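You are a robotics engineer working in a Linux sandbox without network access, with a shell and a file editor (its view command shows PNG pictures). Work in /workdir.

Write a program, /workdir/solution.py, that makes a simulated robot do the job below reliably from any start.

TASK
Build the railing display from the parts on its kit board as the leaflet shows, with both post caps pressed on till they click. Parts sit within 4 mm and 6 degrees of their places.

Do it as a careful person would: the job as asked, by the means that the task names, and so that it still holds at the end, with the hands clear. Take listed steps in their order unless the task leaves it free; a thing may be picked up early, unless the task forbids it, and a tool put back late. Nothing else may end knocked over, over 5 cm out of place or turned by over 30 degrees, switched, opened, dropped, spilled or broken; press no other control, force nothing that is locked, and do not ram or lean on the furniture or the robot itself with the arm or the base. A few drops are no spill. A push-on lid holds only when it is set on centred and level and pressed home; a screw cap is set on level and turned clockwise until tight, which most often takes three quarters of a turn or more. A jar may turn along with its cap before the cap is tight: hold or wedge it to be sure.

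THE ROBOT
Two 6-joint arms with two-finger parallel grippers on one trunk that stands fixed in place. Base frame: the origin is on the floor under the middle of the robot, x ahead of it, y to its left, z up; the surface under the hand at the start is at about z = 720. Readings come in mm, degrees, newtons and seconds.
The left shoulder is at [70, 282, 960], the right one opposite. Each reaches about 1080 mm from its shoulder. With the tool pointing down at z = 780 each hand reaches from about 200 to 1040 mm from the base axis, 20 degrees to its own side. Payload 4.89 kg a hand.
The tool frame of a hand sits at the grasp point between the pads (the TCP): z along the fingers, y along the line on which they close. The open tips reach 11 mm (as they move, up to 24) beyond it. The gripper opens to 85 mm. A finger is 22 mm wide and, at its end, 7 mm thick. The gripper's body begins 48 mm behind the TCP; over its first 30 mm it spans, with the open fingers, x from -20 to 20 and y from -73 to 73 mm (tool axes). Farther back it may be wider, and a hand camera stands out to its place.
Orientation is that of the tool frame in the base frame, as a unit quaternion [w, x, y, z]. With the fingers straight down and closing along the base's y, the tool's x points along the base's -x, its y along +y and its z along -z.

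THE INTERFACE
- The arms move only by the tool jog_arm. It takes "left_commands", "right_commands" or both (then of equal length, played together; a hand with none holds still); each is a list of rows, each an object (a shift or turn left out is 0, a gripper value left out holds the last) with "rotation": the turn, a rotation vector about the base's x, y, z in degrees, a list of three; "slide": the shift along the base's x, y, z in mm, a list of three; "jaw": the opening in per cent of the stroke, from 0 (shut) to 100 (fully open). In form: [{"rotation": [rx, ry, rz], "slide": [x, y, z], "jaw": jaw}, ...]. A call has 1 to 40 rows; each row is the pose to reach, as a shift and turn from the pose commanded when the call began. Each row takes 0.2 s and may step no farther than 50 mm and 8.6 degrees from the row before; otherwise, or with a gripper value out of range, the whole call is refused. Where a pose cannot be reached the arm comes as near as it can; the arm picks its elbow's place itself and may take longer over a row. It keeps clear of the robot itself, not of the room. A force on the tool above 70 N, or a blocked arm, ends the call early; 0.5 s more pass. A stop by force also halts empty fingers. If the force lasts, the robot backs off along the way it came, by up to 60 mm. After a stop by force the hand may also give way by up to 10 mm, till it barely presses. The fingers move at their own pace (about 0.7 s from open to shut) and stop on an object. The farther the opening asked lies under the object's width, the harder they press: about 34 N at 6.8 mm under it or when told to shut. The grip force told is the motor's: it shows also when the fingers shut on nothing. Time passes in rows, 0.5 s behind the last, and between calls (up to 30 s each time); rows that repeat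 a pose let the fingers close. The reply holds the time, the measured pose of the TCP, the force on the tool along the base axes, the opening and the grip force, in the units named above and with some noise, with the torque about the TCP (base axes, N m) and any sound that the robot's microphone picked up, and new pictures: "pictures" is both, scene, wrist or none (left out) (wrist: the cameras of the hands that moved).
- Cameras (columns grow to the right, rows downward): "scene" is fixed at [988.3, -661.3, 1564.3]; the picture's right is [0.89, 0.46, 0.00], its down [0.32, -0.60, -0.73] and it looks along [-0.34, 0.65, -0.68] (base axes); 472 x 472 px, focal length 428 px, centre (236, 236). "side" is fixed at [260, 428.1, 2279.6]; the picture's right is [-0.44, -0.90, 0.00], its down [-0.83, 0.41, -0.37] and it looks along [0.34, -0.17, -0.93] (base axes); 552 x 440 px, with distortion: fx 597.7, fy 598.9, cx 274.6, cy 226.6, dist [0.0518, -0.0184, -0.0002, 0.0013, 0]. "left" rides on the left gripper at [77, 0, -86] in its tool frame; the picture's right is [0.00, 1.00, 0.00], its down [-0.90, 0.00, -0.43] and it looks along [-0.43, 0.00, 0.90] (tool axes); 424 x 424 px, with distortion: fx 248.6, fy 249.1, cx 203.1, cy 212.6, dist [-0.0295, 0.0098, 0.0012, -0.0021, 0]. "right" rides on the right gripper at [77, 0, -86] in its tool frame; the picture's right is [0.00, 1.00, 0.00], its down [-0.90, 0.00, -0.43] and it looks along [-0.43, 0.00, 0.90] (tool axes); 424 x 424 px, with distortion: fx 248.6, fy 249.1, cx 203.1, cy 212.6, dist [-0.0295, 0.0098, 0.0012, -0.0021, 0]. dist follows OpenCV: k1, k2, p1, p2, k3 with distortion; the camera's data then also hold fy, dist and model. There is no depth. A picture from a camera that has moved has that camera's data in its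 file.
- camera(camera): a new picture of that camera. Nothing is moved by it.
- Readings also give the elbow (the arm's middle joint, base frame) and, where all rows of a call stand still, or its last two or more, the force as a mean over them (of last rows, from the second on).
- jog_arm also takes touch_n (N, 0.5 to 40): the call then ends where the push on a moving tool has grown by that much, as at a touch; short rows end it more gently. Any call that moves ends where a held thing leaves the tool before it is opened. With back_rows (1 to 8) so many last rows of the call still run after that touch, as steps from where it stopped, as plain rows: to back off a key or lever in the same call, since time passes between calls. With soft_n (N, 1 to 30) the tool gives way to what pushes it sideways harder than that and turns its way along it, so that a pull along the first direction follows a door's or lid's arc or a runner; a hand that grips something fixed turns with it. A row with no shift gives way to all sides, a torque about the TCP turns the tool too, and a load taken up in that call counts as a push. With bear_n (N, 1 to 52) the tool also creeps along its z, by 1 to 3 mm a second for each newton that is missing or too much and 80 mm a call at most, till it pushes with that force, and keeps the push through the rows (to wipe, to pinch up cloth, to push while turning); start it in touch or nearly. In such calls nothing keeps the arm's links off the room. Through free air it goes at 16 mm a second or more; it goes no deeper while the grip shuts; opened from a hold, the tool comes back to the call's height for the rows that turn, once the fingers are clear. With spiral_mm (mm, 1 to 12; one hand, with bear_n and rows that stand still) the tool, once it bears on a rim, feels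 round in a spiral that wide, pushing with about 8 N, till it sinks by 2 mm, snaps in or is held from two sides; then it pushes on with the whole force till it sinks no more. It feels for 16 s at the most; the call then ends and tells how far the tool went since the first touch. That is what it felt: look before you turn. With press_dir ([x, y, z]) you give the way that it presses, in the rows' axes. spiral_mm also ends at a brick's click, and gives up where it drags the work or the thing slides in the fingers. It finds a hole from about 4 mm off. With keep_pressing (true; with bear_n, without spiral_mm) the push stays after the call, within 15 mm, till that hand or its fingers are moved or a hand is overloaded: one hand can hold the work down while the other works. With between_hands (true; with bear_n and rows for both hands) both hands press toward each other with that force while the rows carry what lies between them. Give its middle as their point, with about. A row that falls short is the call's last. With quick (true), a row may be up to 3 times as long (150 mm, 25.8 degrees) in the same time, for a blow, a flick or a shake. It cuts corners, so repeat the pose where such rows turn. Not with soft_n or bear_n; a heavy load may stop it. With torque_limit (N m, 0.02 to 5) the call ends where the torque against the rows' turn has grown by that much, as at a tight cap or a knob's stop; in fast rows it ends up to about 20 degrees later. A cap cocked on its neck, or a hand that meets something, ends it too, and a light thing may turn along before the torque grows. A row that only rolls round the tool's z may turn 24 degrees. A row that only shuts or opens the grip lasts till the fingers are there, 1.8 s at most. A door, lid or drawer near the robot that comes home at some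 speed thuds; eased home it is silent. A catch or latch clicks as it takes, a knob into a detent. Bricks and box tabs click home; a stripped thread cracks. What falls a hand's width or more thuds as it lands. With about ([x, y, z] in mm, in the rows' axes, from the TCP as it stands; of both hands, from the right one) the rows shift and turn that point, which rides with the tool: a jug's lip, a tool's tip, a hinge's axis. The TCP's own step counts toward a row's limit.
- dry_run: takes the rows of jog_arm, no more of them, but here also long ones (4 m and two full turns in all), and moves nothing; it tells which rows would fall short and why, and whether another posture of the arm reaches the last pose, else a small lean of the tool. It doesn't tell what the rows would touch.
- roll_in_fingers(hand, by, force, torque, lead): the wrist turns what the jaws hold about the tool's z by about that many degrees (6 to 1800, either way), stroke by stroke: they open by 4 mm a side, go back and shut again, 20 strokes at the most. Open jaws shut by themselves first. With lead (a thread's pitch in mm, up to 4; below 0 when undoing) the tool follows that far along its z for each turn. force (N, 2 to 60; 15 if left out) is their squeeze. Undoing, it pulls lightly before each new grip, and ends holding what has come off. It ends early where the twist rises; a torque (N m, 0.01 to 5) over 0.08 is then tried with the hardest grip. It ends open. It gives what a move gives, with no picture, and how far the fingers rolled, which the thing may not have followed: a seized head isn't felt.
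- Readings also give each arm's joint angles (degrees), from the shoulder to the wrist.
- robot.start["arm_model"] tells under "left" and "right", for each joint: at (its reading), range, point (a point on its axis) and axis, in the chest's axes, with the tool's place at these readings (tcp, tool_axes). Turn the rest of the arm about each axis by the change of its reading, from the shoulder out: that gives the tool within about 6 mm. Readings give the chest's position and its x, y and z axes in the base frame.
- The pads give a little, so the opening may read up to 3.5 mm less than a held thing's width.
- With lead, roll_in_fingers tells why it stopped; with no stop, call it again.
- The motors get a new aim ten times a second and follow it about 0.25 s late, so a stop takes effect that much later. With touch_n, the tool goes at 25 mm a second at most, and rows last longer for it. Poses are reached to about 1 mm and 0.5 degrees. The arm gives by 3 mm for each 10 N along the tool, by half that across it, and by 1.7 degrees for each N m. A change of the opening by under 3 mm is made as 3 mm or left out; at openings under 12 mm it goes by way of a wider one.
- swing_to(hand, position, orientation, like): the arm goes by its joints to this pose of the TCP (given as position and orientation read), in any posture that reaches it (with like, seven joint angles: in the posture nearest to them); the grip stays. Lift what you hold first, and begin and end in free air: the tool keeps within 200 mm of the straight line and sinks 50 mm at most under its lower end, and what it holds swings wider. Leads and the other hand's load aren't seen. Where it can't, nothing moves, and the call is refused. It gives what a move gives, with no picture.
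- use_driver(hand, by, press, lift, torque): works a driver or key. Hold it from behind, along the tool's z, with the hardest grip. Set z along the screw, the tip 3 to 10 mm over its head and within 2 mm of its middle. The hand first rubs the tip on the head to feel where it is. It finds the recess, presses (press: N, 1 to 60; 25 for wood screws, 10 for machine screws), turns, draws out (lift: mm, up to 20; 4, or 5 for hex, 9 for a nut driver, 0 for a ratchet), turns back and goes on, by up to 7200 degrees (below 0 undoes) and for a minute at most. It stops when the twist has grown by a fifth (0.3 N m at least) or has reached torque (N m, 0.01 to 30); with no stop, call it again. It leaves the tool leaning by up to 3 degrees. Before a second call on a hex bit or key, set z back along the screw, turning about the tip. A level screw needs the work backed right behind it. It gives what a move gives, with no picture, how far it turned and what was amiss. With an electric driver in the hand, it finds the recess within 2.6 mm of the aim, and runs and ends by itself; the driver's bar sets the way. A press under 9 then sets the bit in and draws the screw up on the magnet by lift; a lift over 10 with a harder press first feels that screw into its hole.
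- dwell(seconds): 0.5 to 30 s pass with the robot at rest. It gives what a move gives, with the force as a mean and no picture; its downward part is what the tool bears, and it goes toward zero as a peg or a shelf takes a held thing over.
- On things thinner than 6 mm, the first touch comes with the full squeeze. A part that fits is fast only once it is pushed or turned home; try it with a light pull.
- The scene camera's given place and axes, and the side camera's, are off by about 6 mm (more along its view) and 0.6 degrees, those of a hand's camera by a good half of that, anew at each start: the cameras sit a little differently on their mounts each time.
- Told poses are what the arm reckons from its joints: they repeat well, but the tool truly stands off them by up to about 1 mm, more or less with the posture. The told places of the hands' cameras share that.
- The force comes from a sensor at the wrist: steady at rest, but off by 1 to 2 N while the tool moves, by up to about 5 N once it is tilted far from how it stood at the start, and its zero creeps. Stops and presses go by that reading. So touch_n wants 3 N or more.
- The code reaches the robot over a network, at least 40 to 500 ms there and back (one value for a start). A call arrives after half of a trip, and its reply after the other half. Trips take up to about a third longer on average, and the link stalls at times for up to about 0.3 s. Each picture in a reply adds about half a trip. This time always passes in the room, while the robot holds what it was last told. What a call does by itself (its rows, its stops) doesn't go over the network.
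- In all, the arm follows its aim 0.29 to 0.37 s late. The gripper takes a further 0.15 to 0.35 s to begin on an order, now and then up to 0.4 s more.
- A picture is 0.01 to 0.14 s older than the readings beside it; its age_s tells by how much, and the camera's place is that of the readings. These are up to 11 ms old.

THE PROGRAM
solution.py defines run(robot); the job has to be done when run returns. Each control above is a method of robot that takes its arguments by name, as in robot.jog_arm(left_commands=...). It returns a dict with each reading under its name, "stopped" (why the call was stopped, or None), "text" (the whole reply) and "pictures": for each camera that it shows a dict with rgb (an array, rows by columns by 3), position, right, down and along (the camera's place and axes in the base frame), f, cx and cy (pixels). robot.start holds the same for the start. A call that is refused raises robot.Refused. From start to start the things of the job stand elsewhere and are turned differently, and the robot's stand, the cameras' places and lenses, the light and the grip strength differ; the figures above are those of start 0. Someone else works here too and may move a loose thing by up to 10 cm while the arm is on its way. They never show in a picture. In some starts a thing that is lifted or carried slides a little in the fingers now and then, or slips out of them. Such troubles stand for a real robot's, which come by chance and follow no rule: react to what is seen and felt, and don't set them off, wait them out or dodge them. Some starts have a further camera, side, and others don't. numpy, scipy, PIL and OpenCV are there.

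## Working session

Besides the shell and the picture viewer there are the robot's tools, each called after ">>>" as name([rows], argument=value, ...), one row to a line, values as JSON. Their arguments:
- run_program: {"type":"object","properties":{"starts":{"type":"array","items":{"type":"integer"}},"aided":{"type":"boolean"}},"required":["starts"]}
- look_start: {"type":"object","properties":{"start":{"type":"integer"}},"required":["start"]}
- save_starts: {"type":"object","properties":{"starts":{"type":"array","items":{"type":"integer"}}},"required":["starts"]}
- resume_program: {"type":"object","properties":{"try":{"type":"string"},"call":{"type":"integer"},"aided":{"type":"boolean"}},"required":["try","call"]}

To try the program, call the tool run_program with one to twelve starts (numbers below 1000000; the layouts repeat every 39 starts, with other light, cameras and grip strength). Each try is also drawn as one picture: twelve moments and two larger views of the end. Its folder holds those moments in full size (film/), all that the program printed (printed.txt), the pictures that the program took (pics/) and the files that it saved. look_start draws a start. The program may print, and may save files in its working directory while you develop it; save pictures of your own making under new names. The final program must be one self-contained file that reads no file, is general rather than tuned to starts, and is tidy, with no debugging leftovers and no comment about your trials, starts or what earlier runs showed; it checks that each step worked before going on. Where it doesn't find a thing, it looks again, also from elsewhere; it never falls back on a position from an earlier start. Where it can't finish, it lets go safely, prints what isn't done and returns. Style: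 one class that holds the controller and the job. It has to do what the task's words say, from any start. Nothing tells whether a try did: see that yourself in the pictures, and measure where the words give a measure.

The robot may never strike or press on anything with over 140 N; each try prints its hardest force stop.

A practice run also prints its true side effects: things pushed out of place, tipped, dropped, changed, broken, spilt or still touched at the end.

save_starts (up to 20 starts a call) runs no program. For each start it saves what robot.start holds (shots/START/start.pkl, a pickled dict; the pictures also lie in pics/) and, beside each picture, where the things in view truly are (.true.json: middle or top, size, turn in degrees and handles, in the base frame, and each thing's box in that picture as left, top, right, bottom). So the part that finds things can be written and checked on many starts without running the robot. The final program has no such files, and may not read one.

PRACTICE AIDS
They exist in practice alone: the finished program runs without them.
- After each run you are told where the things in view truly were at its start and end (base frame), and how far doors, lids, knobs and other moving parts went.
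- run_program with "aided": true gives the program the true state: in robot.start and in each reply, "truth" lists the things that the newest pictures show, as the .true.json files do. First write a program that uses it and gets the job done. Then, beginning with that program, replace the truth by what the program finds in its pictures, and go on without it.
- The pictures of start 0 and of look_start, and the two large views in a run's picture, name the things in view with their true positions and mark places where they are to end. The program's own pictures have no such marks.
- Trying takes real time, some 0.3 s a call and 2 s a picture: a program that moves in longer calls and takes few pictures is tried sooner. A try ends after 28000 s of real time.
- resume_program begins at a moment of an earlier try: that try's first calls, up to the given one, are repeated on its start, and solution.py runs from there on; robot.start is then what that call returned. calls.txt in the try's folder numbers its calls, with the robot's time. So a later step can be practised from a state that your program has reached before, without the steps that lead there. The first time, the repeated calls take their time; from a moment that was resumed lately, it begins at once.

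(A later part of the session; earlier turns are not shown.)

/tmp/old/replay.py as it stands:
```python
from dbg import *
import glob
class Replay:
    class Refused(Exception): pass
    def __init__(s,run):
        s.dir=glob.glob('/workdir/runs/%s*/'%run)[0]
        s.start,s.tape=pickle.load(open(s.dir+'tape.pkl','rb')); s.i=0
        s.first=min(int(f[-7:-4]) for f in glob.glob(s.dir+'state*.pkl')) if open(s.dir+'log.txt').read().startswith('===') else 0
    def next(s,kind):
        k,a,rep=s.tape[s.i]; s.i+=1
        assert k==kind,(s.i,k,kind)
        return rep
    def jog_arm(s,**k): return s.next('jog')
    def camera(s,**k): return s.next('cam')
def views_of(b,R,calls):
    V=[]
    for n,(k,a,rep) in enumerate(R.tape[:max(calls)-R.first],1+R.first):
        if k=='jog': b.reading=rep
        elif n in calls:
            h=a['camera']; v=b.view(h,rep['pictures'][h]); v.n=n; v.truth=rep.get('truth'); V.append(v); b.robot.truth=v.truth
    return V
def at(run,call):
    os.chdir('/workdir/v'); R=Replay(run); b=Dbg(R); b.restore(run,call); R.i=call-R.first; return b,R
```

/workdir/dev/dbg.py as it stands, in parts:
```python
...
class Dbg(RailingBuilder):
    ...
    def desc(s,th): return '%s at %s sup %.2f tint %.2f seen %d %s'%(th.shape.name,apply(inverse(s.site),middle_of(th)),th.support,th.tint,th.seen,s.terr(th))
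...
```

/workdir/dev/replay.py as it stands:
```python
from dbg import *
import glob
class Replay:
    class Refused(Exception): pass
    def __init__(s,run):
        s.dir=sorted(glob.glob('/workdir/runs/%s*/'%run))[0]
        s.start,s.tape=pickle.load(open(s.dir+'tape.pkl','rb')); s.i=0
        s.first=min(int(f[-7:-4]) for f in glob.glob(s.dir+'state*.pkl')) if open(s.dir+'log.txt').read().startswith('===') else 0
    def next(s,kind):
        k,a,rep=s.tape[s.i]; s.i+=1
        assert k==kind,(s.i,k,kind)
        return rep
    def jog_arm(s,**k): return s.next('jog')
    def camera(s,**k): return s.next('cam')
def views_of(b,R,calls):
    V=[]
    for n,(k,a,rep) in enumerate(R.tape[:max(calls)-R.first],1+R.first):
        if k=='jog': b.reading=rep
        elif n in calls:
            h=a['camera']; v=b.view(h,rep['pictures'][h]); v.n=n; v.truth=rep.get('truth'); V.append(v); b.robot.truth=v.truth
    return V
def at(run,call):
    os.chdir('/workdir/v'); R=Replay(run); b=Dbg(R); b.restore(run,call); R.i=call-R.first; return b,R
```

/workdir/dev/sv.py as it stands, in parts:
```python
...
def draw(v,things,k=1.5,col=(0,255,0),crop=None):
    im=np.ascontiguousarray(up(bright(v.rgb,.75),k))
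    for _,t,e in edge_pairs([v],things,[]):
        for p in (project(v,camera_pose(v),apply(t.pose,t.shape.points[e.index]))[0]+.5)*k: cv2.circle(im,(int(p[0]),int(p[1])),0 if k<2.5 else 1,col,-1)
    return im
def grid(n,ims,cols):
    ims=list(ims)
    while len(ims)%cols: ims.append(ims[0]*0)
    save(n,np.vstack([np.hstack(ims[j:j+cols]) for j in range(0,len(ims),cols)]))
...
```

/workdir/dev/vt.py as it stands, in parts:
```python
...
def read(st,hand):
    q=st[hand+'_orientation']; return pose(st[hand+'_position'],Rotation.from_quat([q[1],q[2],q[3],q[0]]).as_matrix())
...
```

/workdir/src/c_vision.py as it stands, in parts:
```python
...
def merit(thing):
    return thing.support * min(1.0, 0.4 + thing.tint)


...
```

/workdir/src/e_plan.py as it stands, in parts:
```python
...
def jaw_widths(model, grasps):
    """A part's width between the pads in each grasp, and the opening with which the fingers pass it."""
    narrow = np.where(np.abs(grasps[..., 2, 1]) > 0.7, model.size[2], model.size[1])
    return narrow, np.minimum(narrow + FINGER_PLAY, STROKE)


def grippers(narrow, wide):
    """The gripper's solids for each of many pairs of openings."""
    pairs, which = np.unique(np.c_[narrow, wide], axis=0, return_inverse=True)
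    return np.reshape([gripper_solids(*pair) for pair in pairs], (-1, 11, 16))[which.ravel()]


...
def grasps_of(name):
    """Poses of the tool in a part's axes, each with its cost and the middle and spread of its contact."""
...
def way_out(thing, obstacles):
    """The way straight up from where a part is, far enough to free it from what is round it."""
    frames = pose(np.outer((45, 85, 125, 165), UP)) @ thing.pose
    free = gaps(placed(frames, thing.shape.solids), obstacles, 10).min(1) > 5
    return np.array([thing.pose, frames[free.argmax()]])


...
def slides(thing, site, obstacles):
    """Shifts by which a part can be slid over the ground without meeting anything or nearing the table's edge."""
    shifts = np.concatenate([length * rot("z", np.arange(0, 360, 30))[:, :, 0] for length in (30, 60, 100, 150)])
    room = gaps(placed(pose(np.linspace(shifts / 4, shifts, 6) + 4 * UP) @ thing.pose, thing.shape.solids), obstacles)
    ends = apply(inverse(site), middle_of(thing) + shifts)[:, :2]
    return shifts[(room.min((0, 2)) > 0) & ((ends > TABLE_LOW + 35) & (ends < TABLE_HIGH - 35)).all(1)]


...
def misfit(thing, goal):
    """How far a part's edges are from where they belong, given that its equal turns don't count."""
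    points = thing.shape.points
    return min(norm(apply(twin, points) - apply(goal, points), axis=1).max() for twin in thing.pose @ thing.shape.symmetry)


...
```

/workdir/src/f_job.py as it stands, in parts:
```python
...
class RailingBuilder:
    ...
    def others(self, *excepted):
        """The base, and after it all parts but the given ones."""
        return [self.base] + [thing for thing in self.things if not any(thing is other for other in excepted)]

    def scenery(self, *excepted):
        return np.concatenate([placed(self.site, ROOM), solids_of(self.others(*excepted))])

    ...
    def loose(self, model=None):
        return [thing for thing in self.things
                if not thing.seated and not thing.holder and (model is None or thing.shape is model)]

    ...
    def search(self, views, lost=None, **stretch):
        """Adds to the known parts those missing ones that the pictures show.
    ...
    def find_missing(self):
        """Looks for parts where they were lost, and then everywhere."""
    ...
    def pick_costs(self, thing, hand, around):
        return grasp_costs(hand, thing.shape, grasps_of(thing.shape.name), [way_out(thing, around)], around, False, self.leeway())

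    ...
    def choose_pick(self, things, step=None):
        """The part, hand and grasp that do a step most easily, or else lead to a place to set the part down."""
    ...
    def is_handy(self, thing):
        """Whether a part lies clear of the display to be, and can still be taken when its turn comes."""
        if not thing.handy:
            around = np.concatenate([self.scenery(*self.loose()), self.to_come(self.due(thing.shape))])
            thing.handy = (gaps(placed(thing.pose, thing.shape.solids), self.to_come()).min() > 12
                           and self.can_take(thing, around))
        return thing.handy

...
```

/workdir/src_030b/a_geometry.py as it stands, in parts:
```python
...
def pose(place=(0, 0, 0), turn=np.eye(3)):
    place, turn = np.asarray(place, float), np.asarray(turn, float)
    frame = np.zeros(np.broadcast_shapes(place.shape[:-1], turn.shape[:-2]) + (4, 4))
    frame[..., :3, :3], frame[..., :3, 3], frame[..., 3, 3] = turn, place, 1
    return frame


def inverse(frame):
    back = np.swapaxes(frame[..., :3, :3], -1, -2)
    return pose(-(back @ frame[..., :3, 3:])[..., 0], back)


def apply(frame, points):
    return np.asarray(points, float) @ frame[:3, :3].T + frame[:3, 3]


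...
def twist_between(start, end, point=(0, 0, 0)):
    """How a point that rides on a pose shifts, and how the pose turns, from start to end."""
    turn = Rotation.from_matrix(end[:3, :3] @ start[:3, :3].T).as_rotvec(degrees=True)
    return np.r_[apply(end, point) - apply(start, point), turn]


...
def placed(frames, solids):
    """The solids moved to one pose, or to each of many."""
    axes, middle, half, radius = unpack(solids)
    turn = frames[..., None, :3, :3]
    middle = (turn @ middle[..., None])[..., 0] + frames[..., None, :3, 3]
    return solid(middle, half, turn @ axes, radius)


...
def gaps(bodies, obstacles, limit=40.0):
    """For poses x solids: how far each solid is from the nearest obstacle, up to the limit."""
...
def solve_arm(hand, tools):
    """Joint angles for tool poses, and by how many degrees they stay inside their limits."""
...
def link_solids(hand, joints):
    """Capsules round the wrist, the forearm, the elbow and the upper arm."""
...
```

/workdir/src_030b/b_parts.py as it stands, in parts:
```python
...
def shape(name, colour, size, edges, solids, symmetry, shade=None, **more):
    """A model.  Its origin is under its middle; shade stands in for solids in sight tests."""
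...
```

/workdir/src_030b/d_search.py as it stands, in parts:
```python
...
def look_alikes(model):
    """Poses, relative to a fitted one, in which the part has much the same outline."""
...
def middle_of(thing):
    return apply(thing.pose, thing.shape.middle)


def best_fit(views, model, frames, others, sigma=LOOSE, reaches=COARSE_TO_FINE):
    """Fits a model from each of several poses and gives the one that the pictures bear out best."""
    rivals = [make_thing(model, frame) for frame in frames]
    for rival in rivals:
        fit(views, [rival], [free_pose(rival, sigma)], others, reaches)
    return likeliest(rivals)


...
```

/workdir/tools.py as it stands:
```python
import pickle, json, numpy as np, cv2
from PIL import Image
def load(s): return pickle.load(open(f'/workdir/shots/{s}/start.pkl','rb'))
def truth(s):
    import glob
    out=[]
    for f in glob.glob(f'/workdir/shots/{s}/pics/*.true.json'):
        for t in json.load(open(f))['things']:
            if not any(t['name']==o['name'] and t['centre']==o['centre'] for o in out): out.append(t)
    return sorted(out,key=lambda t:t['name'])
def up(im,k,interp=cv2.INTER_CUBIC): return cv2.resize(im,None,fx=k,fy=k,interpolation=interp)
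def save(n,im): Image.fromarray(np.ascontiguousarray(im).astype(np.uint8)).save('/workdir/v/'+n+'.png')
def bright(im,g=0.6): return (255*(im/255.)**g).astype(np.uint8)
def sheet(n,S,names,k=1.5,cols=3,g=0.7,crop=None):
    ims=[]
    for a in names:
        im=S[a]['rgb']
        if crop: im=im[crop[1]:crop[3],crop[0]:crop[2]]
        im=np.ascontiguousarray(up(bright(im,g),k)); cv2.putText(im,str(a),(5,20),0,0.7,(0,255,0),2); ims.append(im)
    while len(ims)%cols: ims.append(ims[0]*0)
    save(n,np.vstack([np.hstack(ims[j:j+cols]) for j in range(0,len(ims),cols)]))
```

View /workdir/v/x.png

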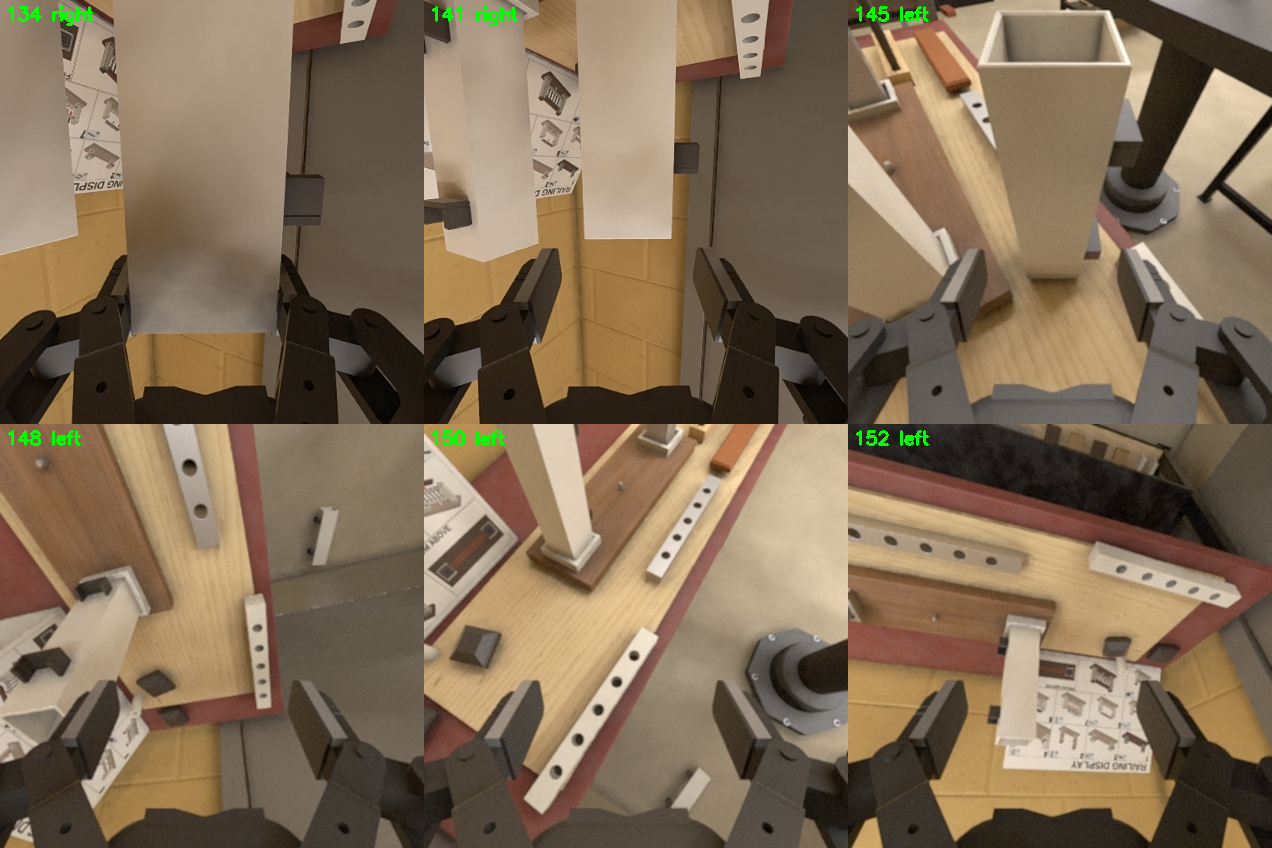

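```bash
cd /workdir/dev && cat > t9.py <<'E'
from sv import *
b,R=at('031_start119',141); b.save=lambda:None
V=views_of(b,R,[145]); S=b.loose(SLEEVE)[0]
print(b.desc(S),S.pose[:3,:3].round(2))
a=draw(V[0],b.others())
out=[a]
for sig,re in ((AS_SEEN_FLAT,(6,4,3,2)),(LOOSE/2,COARSE_TO_FINE),(RESTING,(14,9,6,4,3,2))):
    c=best_fit(V,SLEEVE,[S.pose],b.others(S),sig,re); print(b.desc(c),twist_between(S.pose,c.pose))
c2=best_fit(V,SLEEVE,c.pose@look_alikes(SLEEVE),b.others(S),LOOSE,FINE); print(b.desc(c2),twist_between(S.pose,c2.pose))
grid('x',[a,draw(V[0],b.others(S)+[c])],2)
E
python t9.py
```

```text
sleeve at [-128.   196.1  110.1] sup 0.82 tint 0.82 seen 41  [[-0.9  0.5  0. ]
 [ 0.5  0.9  0. ]
 [-0.   0.  -1. ]]
sleeve at [-128.4  197.6  109.5] sup 0.55 tint 0.40 seen 160  [-0.3  1.5 -0.6  0.   0.   1.6]
sleeve at [-129.2  197.3  108.1] sup 0.70 tint 0.41 seen 153  [-1.1  1.3 -2.  -0.   0.1  0.4]
sleeve at [-128.6  198.   108.8] sup 0.61 tint 0.45 seen 153  [-0.6  2.  -1.3 -0.   0.   0.9]
sleeve at [-129.1  197.6  108. ] sup 0.73 tint 0.51 seen 98  [  -1.     2.  -222.1 -173.6  -47.    -0.2]
```

View /workdir/v/x.png

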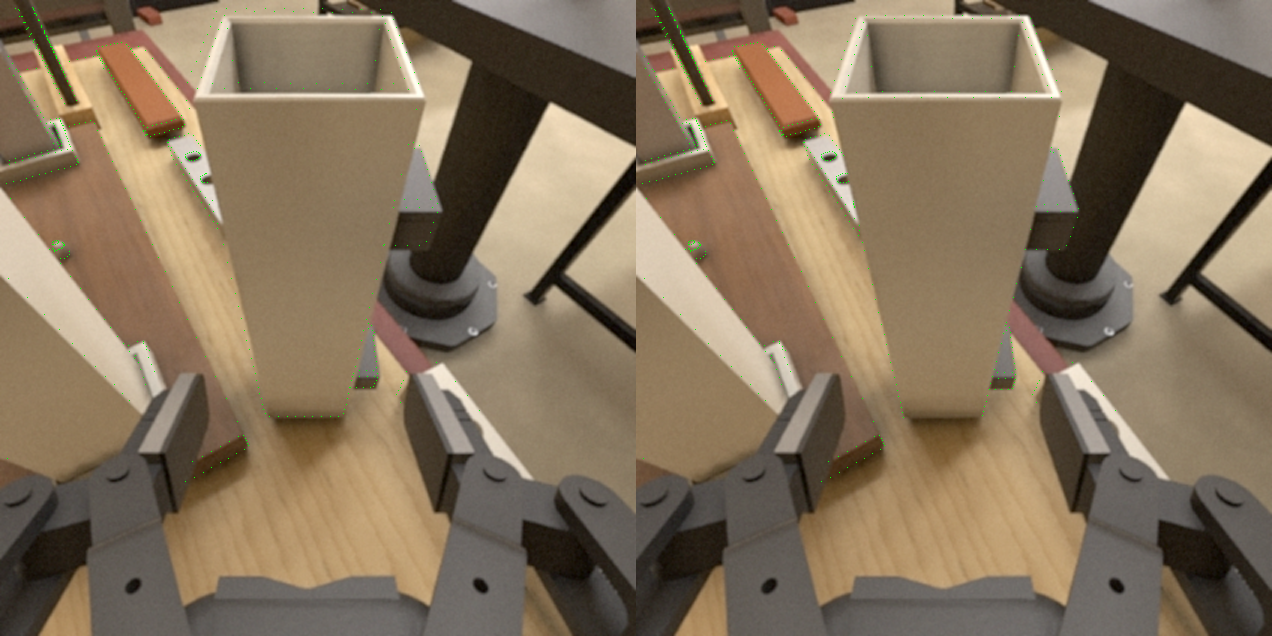

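```bash
cd /workdir/dev && cat > t10.py <<'E'
from sv import *
import re
for d in sorted(glob.glob('/workdir/runs/02[4-9]*')+glob.glob('/workdir/runs/03*')):
    run=d.split('/')[-1]; L=open(d+'/log.txt').read().split('\n'); calls=sorted(int(f[-7:-4]) for f in glob.glob(d+'/state*.pkl'))
    for i,l in enumerate(L):
        if 'no longer where' in l and l.startswith('PRINT'):
            n=int(re.search(r'call (\d+)',next(x for x in L[i:] if x.startswith('==='))) [1]); c=max(x for x in calls if x<n)
            j=max(k for k in range(i) if L[k].startswith('PICK'))
            if any(x.startswith('  missing') for x in L[max(k for k in range(i) if L[k].startswith('===')):i]): continue
            try: b,R=at(run,c); V=views_of(b,R,[n])
            except Exception as e: continue
            names=eval(L[i-1].split('GONE')[1]); found=[x for x in L[i:i+25] if x.startswith('  found')]
            for t in b.loose():
                if t.shape.name not in names: continue
                flat=np.abs(t.pose[2,:3]).max()>np.cos(np.radians(.6))
                c=best_fit(V,t.shape,[t.pose],b.others(t),AS_SEEN_FLAT if flat else AS_SEEN,(6,4,3,2))
                if c.seen<25 or merit(c)>.47: continue
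                s=best_fit(V,t.shape,[t.pose],b.others(t),LOOSE/2); p=apply(inverse(b.site),middle_of(t))
                mv=min([norm(np.array(re.search(r'at \[(.*?)\]',x)[1].split(),float)-p) for x in found if 'found '+t.shape.name in x] or [np.nan])
                print(run,t.shape.name,'W' if L[j].split(' at ')[0].endswith(t.shape.name) else '-','moved %.0f'%mv,'check %.2f %.2f %d'%(c.support,c.tint,c.seen),'shifted %.2f %.2f %d by %.0f'%(s.support,s.tint,s.seen,misfit(s,t.pose)))
E
python t10.py; cat > t11.py <<'E'
from sv import *
b,R=at('031_start120',36); b.save=lambda:None; b.find_missing(); C=[t for t in b.loose(CAP) if not b.is_handy(t)][0]; print(b.desc(C),C.pose[:3,:3].round(2))
for sb in range(5):
    b.setbacks=sb; print(sb,[np.isfinite(b.pick_costs(C,h,b.scenery(C)).costs).sum() for h in HANDS],b.choose_pick([C]) is not None, len(slides(C,b.site,b.scenery(C))))
for t in b.things:
    if t.shape is LEAFLET: print(b.desc(t))
E
python t11.py
```

```text
025_start20 cap W moved 68 check 0.19 0.51 80 shifted 0.27 0.57 81 by 8
026_start7 cap W moved 51 check 0.12 0.22 80 shifted 0.22 0.18 80 by 9
028_start35 collar W moved 61 check 0.33 0.30 80 shifted 0.39 0.31 78 by 2
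028_start36 cap W moved 11 check 0.14 0.61 85 shifted 0.31 0.62 83 by 10
030_start110 collar W moved 13 check 0.09 0.21 114 shifted 0.14 0.19 114 by 6
031_start113 collar W moved 97 check 0.24 0.20 80 shifted 0.29 0.20 78 by 5
031_start119 sleeve W moved nan check 0.55 0.40 160 shifted 0.70 0.41 153 by 3
031_start122 cap W moved 98 check 0.06 0.00 85 shifted 0.06 0.00 84 by 2
031_start147 bottom rail - moved 52 check 0.15 0.52 127 shifted 0.22 0.56 128 by 8
cap at [127.4 112.9  11.5] sup 0.68 tint 0.83 seen 235  [[ 0.1 -0.9  0.3]
 [ 1.   0.1  0. ]
 [-0.   0.3  0.9]]
0 [np.int64(0), np.int64(0)] False 20
1 [np.int64(0), np.int64(0)] False 20
2 [np.int64(0), np.int64(0)] False 20
3 [np.int64(0), np.int64(0)] False 20
4 [np.int64(0), np.int64(0)] False 20
leaflet at [212.2 390.2 126.4] sup 0.92 tint 0.97 seen 189 
```

```bash
cd /workdir/dev && cat > t11.py <<'E'
from sv import *
b,R=at('031_start120',36); b.save=lambda:None; b.find_missing(); C=[t for t in b.loose(CAP) if not b.is_handy(t)][0]
around=b.scenery(C); print('way_out',way_out(C,around)[1,:3,3]-C.pose[:3,3])
G=grasps_of('cap'); fr=(CAP.symmetry[:,None]@G.frames).reshape(-1,4,4); tools=C.pose@fr
J,room=solve_arm('left',tools); room=np.minimum(room,solve_arm('left',tools@pose((0,0,-70)))[1]); room=np.minimum(room,solve_arm('left',pose(45*UP)@tools)[1])
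n,w=jaw_widths(CAP,fr); bodies=np.concatenate([placed(tools,grippers(n,w)),link_solids('left',J)],1)
g=gaps(bodies,around,20)-CLOSE_MARGINS
sc=np.minimum(g.min(1),room)
for i in np.argsort(-sc)[:10]: print(fr[i,:3,3],tools[i,:3,2],tools[i,:3,0],'room %.1f'%room[i],J[i].round(),g[i].argmin(),'%.1f'%g[i].min())
E
python t11.py
```

```text
way_out [ 0.  0. 45.]
[-0.  -8.9 23.9] [ 0.2 -0.1 -1. ] [-1.   0.1 -0.2] room 13.5 [ -1.  75.  30. 118.  87.  -6.] 8 -1.0
[-0.  -8.9 26.9] [ 0.2 -0.1 -1. ] [-1.   0.1 -0.2] room 12.9 [ -1.  75.  30. 118.  87.  -6.] 8 -1.0
[-0.  -8.9 23.9] [ 0.2 -0.1 -1. ] [-1.   0.1 -0.2] room 13.5 [ -1.  75.  30. 118.  87.  -6.] 8 -1.0
[-0.  -8.9 26.9] [ 0.2 -0.1 -1. ] [-1.   0.1 -0.2] room 12.9 [ -1.  75.  30. 118.  87.  -6.] 8 -1.0
[-0.  -8.9 20.9] [ 0.2 -0.1 -1. ] [-1.   0.1 -0.2] room 14.0 [ -1.  75.  31. 119.  87.  -6.] 0 -1.8
[-0.  -8.9 20.9] [ 0.2 -0.1 -1. ] [-1.   0.1 -0.2] room 14.0 [ -1.  75.  31. 119.  87.  -6.] 0 -1.8
[ 0.   5.1 20.9] [ 0.2 -0.1 -1. ] [-1.   0.1 -0.2] room 20.6 [ -2.  72.  37. 122.  86.  -6.] 8 -3.0
[ 0.   5.1 20.9] [ 0.2 -0.1 -1. ] [-1.   0.1 -0.2] room 20.6 [ -2.  72.  37. 122.  86.  -6.] 8 -3.0
[ 0.   5.1 26.9] [ 0.2 -0.1 -1. ] [-1.   0.1 -0.2] room 19.6 [ -2.  72.  36. 121.  86.  -6.] 8 -3.0
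[ 0.   5.1 26.9] [ 0.2 -0.1 -1. ] [-1.   0.1 -0.2] room 19.6 [ -2.  72.  36. 121.  86.  -6.] 8 -3.0
```

```bash
cd /workdir && wc -l src/*.py && ls && cat res.sh && sed -n 1,420p src/f_job.py
```

```text
   271 src/a_geometry.py
   183 src/b_parts.py
   256 src/c_vision.py
   257 src/d_search.py
   346 src/e_plan.py
   787 src/f_job.py
  2100 total
build.py
dev
fallback_021.py
grips
pics
res.sh
runs
shots
solution.py
src
src_013
src_021
src_027
src_030
src_030b
start0
sub.py
surv
tools.py
v
#!/bin/bash
# res.sh [run call]: write the dev stub
if [ -z "$1" ]; then F="None"; else F="resumed('$1',$2)"; fi
cat > /workdir/solution.py <<EE
import sys; sys.path.insert(0,'/workdir/dev')
from dbg import *
def run(robot): go(robot,$F)
EE
from e_plan import *  # BUILD


# ---------------------------------------------------------------------------- the job

PARKED = {"left": pose((520, 450, 1100), DOWN), "right": pose((480, -400, 1150), DOWN)}
# Where the hands look from: the TCP in site axes, its heading and its forward pitch.
SURVEY = {"left": [(-90, -100, 340, -35, 15), (-140, 130, 340, 0, 0), (-70, 170, 330, 45, 20), (-10, 390, 330, 70, 0),
                   (-130, 480, 330, 0, 0), (-50, 510, 320, -70, 5)],
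          "right": [(-140, -480, 380, 0, 0), (-90, -400, 380, -70, 5), (-60, -530, 380, 75, 0), (10, -420, 360, 10, 20),
                    (-130, -230, 350, 0, 5), (-40, -170, 350, 20, 30)]}
# Standard deviations of a part's pose: held fast or slid in the fingers (tool axes), and where it was last seen.
HELD, SLID = np.array([1, 0.8, 1, 0.5, 0.7, 0.5]), np.array([6, 0.8, 6, 0.6, 7, 0.6])
AS_SEEN, AS_SEEN_FLAT = np.array([2, 2, 2, 1.5, 1.5, 2]), np.array([2, 2, 0.4, 0.1, 0.1, 2])
SETBACKS, ROUNDS, EXCHANGE_COST, HELD_SLACK = 8, 100, 3.0, 1.2
SEATED, IN_PLACE, FAR_OFF, ARM_GAP, HOVER, SAG = 6.0, 4.5, 50.0, 22.0, 25.0, 25.0


class Setback(Exception):
    """Something didn't go as planned; the step may be tried again."""


class RailingBuilder:
    """Drives the arms and the cameras through the steps of the leaflet."""

    def __init__(self, robot):
        self.robot, self.reading = robot, robot.start
        self.mounts = {camera: Record(pose=np.eye(4)) for camera in (*HANDS, "scene")}
        self.pine = dict.fromkeys(self.mounts, PINE_TINT)
        self.steps, self.base, self.things = building_steps(), None, []
        self.load, self.grip = dict.fromkeys(HANDS), dict.fromkeys(HANDS)
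        self.lost, self.setbacks, self.clicked, self.doubts = [], 0, False, []
        self.random = np.random.default_rng(0)

    # ------------------------------------------------------------------------ where things are

    @property
    def site(self):
        return self.base.pose

    def tool(self, hand):
        w, x, y, z = self.reading[hand + "_orientation"]
        return pose(self.reading[hand + "_position"], Rotation.from_quat([x, y, z, w]).as_matrix())

    def joints(self, hand):
        return np.delete(self.reading[hand + "_joint angles"], 2)

    def opening(self, hand):
        return float(np.clip(self.reading[hand + "_grip_width"], 0, STROKE))

    def gripper(self, hand):
        return gripper_solids(self.opening(hand), self.opening(hand))

    def arm(self, hand):
        return np.concatenate([placed(self.tool(hand), self.gripper(hand)), link_solids(hand, self.joints(hand))])

    def others(self, *excepted):
        """The base, and after it all parts but the given ones."""
        return [self.base] + [thing for thing in self.things if not any(thing is other for other in excepted)]

    def scenery(self, *excepted):
        return np.concatenate([placed(self.site, ROOM), solids_of(self.others(*excepted))])

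    def other_arm(self, hand):
        return padded(self.arm(OTHER[hand]), ARM_GAP)

    def below(self, height):
        """The space in front of the robot up to a height over the board, as an obstacle."""
        return placed(self.site, block((-400, -2000, -700), (2000, 2000, height))[None])

    def obstacles(self, hand):
        return np.concatenate([self.scenery(self.load[hand]), self.other_arm(hand)])

    def loose(self, model=None):
        return [thing for thing in self.things
                if not thing.seated and not thing.holder and (model is None or thing.shape is model)]

    def missing(self):
        names = [LEAFLET.name] + [step.shape.name for step in self.steps]
        for thing in self.things:
            names.remove(thing.shape.name)
        return [MODELS[name] for name in names]

    def lacks(self, model):
        return any(other is model for other in self.missing())

    def forget(self, thing):
        self.things = self.others(thing)[1:]
        self.lost.append(thing)

    def due(self, model=None):
        """The first step that is still to do, of all or of those for one kind of part."""
        return next((step for step in self.steps if not step.thing and (model is None or step.shape is model)), None)

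    def to_come(self, step=None):
        """The solids of the parts that are still to be put in, up to a step."""
        earlier = takewhile(lambda other: other is not step, self.steps)
        return solids_of([make_thing(other.shape, self.site @ other.goal) for other in earlier if not other.thing])

    def busy_hand(self):
        return next((hand for hand in HANDS if self.load[hand]), None)

    # ------------------------------------------------------------------------ moving

    def jog(self, hand, rows, **options):
        """One call of the arm; afterwards the load is where the hand is, unless it has been lost."""
        try:
            self.reading = self.robot.jog_arm(**{hand + "_commands": rows}, **options)
        except self.robot.Refused as refusal:
            raise Setback(f"a move was refused: {refusal}") from refusal
        self.clicked |= any(word in str(self.reading.get("heard")) for word in ("snap", "click"))
        thing = self.load[hand]
        if thing:
            thing.pose = self.tool(hand) @ self.grip[hand]
            if self.opening(hand) < jaw_widths(thing.shape, inverse(self.grip[hand]))[0] - 6:
                self.load[hand] = None
                self.forget(thing)
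                raise Setback(f"the {thing.shape.name} slipped out of the fingers")
        return self.reading["stopped"]

    def play(self, hand, tools, **options):
        """Takes the tool through the poses and tells why it stopped short, if it did."""
        for first in range(0, len(tools), 40):
            twists = [twist_between(self.tool(hand), tool).tolist() for tool in tools[first:first + 40]]
            stopped = self.jog(hand, [{"slide": twist[:3], "rotation": twist[3:]} for twist in twists], **options)
            if stopped:
                return stopped
        return None

    def slide(self, hand, tool, step=20, **options):
        return self.play(hand, straight(self.tool(hand), tool, step), **options)

    def set_jaw(self, hand, opening):
        self.jog(hand, [{"jaw": float(100 * opening / STROKE)}])

    def route(self, hand, tool, more=np.zeros((0, 16))):
        """Postures that lead a hand to a pose, or None; a load gets room to slide down in the fingers if that can be had."""
        joints, room = solve_arm(hand, tool)
        if room < -8 or clearance(hand, tool[None], self.gripper(hand), self.other_arm(hand), CLOSE_MARGINS)[0] < 0:
            return None
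        groups = [self.scenery(self.load[hand]), self.other_arm(hand), self.below(36), more]
        for sags in ((0, SAG), (0,)) if self.load[hand] else ((),):
            loads = [placed(pose(-sag * self.tool(hand)[2, :3]) @ self.grip[hand], self.load[hand].shape.solids) for sag in sags]
            route = plan_travel(hand, self.joints(hand), joints, np.concatenate([self.gripper(hand), *loads]), groups, self.site)
            if route is not None:
                return route
        return None

    def follow(self, hand, route):
        if route is None:
            raise Setback(f"there is no clear way for the {hand} hand")
        rows = np.concatenate([eased_rows(hand, start, end) for start, end in zip(route, route[1:])])
        stopped = self.play(hand, rows)
        if not stopped and norm(twist_between(self.tool(hand), rows[-1])) > 2.5:
            stopped = self.slide(hand, rows[-1])
        if stopped or norm(twist_between(self.tool(hand), rows[-1])) > 5:
            raise Setback(f"the {hand} hand fell short: {stopped}")

    def travel(self, hand, tool):
        """Takes a hand to a pose; if the other one bars the way, that one is parked first."""
        route = self.route(hand, tool)
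        if route is None:
            self.follow(OTHER[hand], self.route(OTHER[hand], PARKED[OTHER[hand]]))
            route = self.route(hand, tool)
        self.follow(hand, route)

    def park(self, hand):
        if norm(twist_between(self.tool(hand), PARKED[hand])) > 10:
            self.travel(hand, PARKED[hand])

    # ------------------------------------------------------------------------ looking

    def view(self, camera, picture=None):
        """A new picture, ready for fitting."""
        picture = picture or self.robot.camera(camera=camera)["pictures"][camera]
        robot = np.concatenate([self.arm(hand)[:8 if hand == camera else None] for hand in HANDS])
        view = make_view(picture, camera, self.mounts[camera], robot)
        if self.base:
            balance(view, self.site, solids_of(self.others(), "shade"), self.pine[camera])
            self.pine[camera] = view.pine
        return view

    def look_at(self, hand, points, distance, apart, more=np.zeros((0, 16))):
        """Moves a free hand to where its camera sees the points, and not along the directions in apart."""
        target = points.mean(0)
        tools, eyes = viewpoints(target, distance + np.array([0, 50, 100, 160, 240]))
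        joints, room = solve_arm(hand, tools)
        tools, eyes, joints = tools[room > 5], eyes[room > 5], joints[room > 5]
        obstacles = np.concatenate([self.obstacles(hand), more])
        free = clearance(hand, tools, self.gripper(hand), obstacles, TRAVEL_MARGINS + 6) > 0
        tools, eyes, joints = tools[free], eyes[free], joints[free]
        screens = np.concatenate([solids_of(self.others(), "shade"), placed(self.site, ROOM), self.arm(OTHER[hand])])
        rays = unit(target - eyes)
        crossing = (tools[:, 1, 3] - self.tool(OTHER[hand])[1, 3]) * MIRROR[hand][1, 1]
        costs = (3 * np.mean([hidden(eyes, point, screens) for point in points], 0) + norm(eyes - target, axis=1) / 250
                 + np.abs(joints - self.joints(hand)).max(1) / 250 + np.abs(angle_between(rays, -UP) - 40) / 60
                 + sum(np.maximum(rays @ unit(ray), 0) ** 4 for ray in apart) + np.maximum(crossing, 0) / 200)
        for best in costs.argsort()[:4]:
            route = self.route(hand, tools[best], more)
            if route is not None:
                self.follow(hand, route)
                return self.view(hand)
        return None

    def find_base(self):
        """Finds the base in the first pictures or, failing that, with the hands held out elsewhere."""
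        views = [self.view(camera, self.robot.start["pictures"].get(camera)) for camera in self.mounts]
        for place in ((640, 230, 1130), (640, 430, 1130), (560, 60, 1150), None):
            base = search_base(views)
            if base.support > 0.55:
                self.base = base
                return
            if place:
                self.slide("left", pose(place, DOWN), 30)
                views = [self.view(camera) for camera in self.mounts]
        raise Setback("the display's base is nowhere to be seen")

    def survey(self, shift=(0, 0, 0), turn=0):
        """Pictures of the whole table from both hands, which stay above all that may stand on it."""
        views = []
        for hand in HANDS:
            self.park(OTHER[hand])
            self.set_jaw(hand, STROKE)
            for *place, heading, pitch in SURVEY[hand]:
                tool = self.site @ pose(np.add(place, shift), rot("z", heading + turn) @ rot("y", -pitch) @ DOWN)
                homeward = unit((np.diag(MIRROR[hand])[:3] * SHOULDER - tool[:3, 3]) * (1, 1, 0))
                tools = pose(np.outer(np.arange(0, 400, 10), homeward)) @ tool
                free = clearance(hand, tools, self.gripper(hand), self.obstacles(hand), TRAVEL_MARGINS + 15) > 0
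                tool = tools[(free & (solve_arm(hand, tools)[1] > 6)).argmax()]
                route = self.route(hand, tool, self.below(245))
                if route is not None:
                    self.follow(hand, route)
                    views.append(self.view(hand))
        return views

    def calibrate(self, views, reaches):
        """Fits the base, the parts and the cameras' mounts together."""
        unknowns = [free_pose(self.base, RESTING)]
        unknowns[0].start = pose((0, 0, TABLE_Z + BOARD_THICKNESS - self.site[2, 3])) @ self.site
        unknowns += [free_pose(thing, LOOSE) for thing in self.things]
        errors = [unknown(self.mounts[hand], "pose", MOUNT_ERROR, (0, 0, 0)) for hand in HANDS]
        errors += [unknown(view, "drift", ARM_ERROR, view.told[:3, 3]) for view in views]
        for error in errors:
            error.start = np.eye(4)
        fit(views, self.others(), unknowns + errors, [], reaches)

    def take_stock(self):
        """Finds the base and every part, and calibrates the hand cameras on them."""
        self.find_base()
        views = self.survey()
        self.calibrate(views, COARSE_TO_FINE)
        self.search(views)
        self.calibrate(views, FINE)
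        if self.missing():
            self.find_missing()

    def search(self, views, lost=None, **stretch):
        """Adds to the known parts those missing ones that the pictures show.

        Balusters are looked for in their rack first, and a lost part under where it last was.
        """
        if self.lacks(LEAFLET):
            self.things += search_leaflet(views, self.site, self.others())
        for y in HOLES:
            if self.lacks(BALUSTER):
                frame = self.site @ pose((*RACK_MIDDLE + (0, y), 0))
                thing = best_fit(views, BALUSTER, [frame], self.others(), np.array([3, 3, 0.5, 2, 2, 1]))
                if merit(thing) > 0.55 and thing.seen > 40 and clash(thing, self.site, self.things) < 30:
                    self.things.append(thing)
        if lost and self.lacks(lost.shape):
            thing = best_fit(views, lost.shape, pose(np.outer(np.arange(12, -160, -12), UP)) @ lost.pose, self.others())
            if merit(thing) > 0.62 and thing.seen > 40 and -6 < clash(thing, self.site, self.others()) < 30:
                self.things.append(thing)
        self.things += search([model for model in self.missing() if model is not LEAFLET],
                              views, self.site, self.others(), **stretch)

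    def search_round(self, lost):
        """Looks from three sides at the stretch of the table where a part was lost."""
        spot = np.clip(apply(inverse(self.site), middle_of(lost))[:2], TABLE_LOW + 40, TABLE_HIGH - 40)
        points = apply(self.site, circle(90, 30, spot, 8))
        hand = "left" if spot[1] > -200 else "right"
        self.park(OTHER[hand])
        self.set_jaw(hand, STROKE)
        views = []
        for _ in range(3):
            views += filter(None, [self.look_at(hand, points, 370, [view.told[:3, 2] for view in views], self.below(230))])
        if views:
            self.review(views)
            self.search(views, lost, low=np.maximum(spot - 220, TABLE_LOW - 20), high=np.minimum(spot + 220, TABLE_HIGH))

    def search_table(self):
        """Checks the known parts and looks for the missing ones all over the table, from new places."""
        views = self.survey(self.random.uniform((-35, -45, 0), (35, 45, 20)), self.random.uniform(-30, 30))
        self.review(views)
        self.search(views)

    def find_missing(self):
        """Looks for parts where they were lost, and then everywhere."""
        for _ in range(3):
            if self.lost and self.missing():
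                self.search_round(self.lost.pop(0))
        for _ in range(2):
            if self.missing():
                self.search_table()
        self.lost = []

    def review(self, views, wanted=None):
        """Fits the loose parts anew and strikes off those that have left; a wanted part must show clearly."""
        for thing in self.loose():
            sigma = AS_SEEN_FLAT if np.abs(thing.pose[2, :3]).max() > np.cos(np.radians(0.6)) else AS_SEEN
            check = best_fit(views, thing.shape, [thing.pose], self.others(thing), sigma, (6, 4, 3, 2))
            if check.seen > 50 and merit(check) < 0.55:
                shifted = best_fit(views, thing.shape, [thing.pose], self.others(thing), LOOSE / 2)
                check = shifted if merit(shifted) > max(merit(check) + 0.15, 0.6) else check
            least_seen, least_merit = (25, TRUSTED) if thing is wanted and not self.setbacks else (50, 0.3)
            if check.seen > least_seen and merit(check) < least_merit:
                self.forget(thing)
            elif check.seen > 50 and merit(check) > TRUSTED:
                thing.pose = check.pose

    def measure(self, views, thing, belief):
        """Fits a part together with the seated ones, so that errors of the arms and cameras cancel."""
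        near = [other for other in self.others(thing)[1:] if other.seated]
        unknowns = [belief] + [free_pose(other, NEARLY) for other in near]
        unknowns += [unknown(view, "drift", ARM_ERROR, view.told[:3, 3]) for view in views]
        fit(views, [thing, self.base, *near], unknowns, self.others(thing, *near)[1:], FINE)

    def measure_grip(self, hand, views):
        """Finds out how the load sits in the fingers; it counts as slid or turned only if that fits clearly better."""
        thing, tool = self.load[hand], self.tool(hand)
        tip = fingertip(self.opening(hand))
        between_pads = placed(tool, block((-10, -STROKE / 2, tip - 37), (10, STROKE / 2, tip))[None])

        def belief(item, sigma):
            return free_pose(item, sigma, tool[:3, :3], apply(inverse(item.pose) @ tool, 8 * UP))

        def fitted(frame, sigma):
            rival = make_thing(thing.shape, frame)
            fit(views, [rival], [belief(rival, sigma)], self.others(thing))
            rival.support *= gaps(solids_of([rival]), between_pads).min() < 0
            return rival

        downward = unit(tool[2, 1] * tool[:3, 1] - UP)
        held = fitted(thing.pose, HELD)
        slid = likeliest([fitted(pose(depth * downward) @ thing.pose, SLID) for depth in range(0, 36, 7)], lead=1)
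        if merit(slid) < 0.55:
            slips = [(x, 0, z, 0, turn, 0) for x, z, turn in product((-9, 0, 9), (-9, 0, 9, 18), range(-36, 37, 12))]
            slips += [(x, 0, 0, 0, 0, 0) for x in range(-108, 109, 12) if abs(x) < thing.shape.size[0] / 2]
            slid = likeliest([slid] + [fitted(tool @ nudge(self.grip[hand], np.array(slip, float), 8 * UP), SLID)
                                       for slip in slips])
        best = likeliest([held, slid]) if merit(slid) > merit(held) + 0.08 else held
        if thing.shape is SLEEVE:
            turned = [fitted(frame, HELD) for frame in best.pose @ look_alikes(SLEEVE)[1:]]
            best = likeliest([best] + [rival for rival in turned if rival.seen > 100 and merit(rival) > 0.58], lead=4)
        if merit(best) > 0.35:
            thing.pose = best.pose
            self.measure(views, thing, belief(thing, HELD))
            self.grip[hand] = inverse(tool) @ thing.pose

    # ------------------------------------------------------------------------ choosing

    def ways(self, step):
        return [way_poses(step, self.site, way) for way in step.ways]

    def leeway(self):
        """How far the margins of a plan may be cut; it grows with each setback."""
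        return min(0.3 * self.setbacks, 0.9)

    def step_costs(self, step, obstacles):
        """What each grasp costs each hand as the step's part is put in."""
        grasps = grasps_of(step.shape.name)
        return np.array([grasp_costs(hand, step.shape, grasps, self.ways(step), obstacles, True, self.leeway()).costs
                         for hand in HANDS])

    def stage_values(self, thing):
        """Places where a part can wait for its step, what each costs to go on from, and what each grasp costs then."""
        model = thing.shape
        step, grasps = self.due(model), grasps_of(model.name)
        obstacles = np.concatenate([self.scenery(thing), self.to_come(step)])
        frames = stages(thing, self.site, obstacles)
        onward = direct = self.step_costs(step, obstacles)
        table = np.array([[grasp_costs(hand, model, grasps, [lifted(frame)], obstacles).costs for hand in HANDS]
                          for frame in frames]).reshape(len(frames), *direct.shape)
        risks = exposure(self.site, np.reshape([apply(frame, model.middle) for frame in frames], (-1, 3)))
        for _ in range(3):
            values = (table + grasps.costs + onward).min((1, 2)) + EXCHANGE_COST + 0.1 * risks
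            staged = (table + values[:, None, None]).min(0, initial=np.inf)
            onward = np.minimum(direct, staged)
        return Record(frames=frames, values=values, staged=staged, onward=onward)

    def pick_costs(self, thing, hand, around):
        return grasp_costs(hand, thing.shape, grasps_of(thing.shape.name), [way_out(thing, around)], around, False, self.leeway())

    def can_take(self, thing, around):
        return any(self.pick_costs(thing, hand, around).costs.min() < np.inf for hand in HANDS)

    def choose_pick(self, things, step=None):
        """The part, hand and grasp that do a step most easily, or else lead to a place to set the part down."""
        model = things[0].shape
        grasps = grasps_of(model.name)
        picks = [[self.pick_costs(thing, hand, self.scenery(thing)) for hand in HANDS] for thing in things]
        costs = np.array([[pick.costs + index for index, pick in enumerate(pair)] for pair in picks])
        costs += grasps.costs + 0.15 * self.setbacks * self.random.random(len(grasps.costs))

        def cheapest(totals):
            row, index, grasp = np.unravel_index(totals.argmin(), totals.shape)
            frame = picks[row][index].twin[grasp] @ grasps.frames[grasp]
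            return (things[row], HANDS[index], frame) if totals.min() < np.inf else None

        if costs.min() == np.inf:
            return None
        choice = step and cheapest(costs + self.step_costs(step, self.scenery(*things)))
        return choice or cheapest(costs + [self.stage_values(thing).staged for thing in things])

    def is_handy(self, thing):
        """Whether a part lies clear of the display to be, and can still be taken when its turn comes."""
        if not thing.handy:
            around = np.concatenate([self.scenery(*self.loose()), self.to_come(self.due(thing.shape))])
            thing.handy = (gaps(placed(thing.pose, thing.shape.solids), self.to_come()).min() > 12
                           and self.can_take(thing, around))
```

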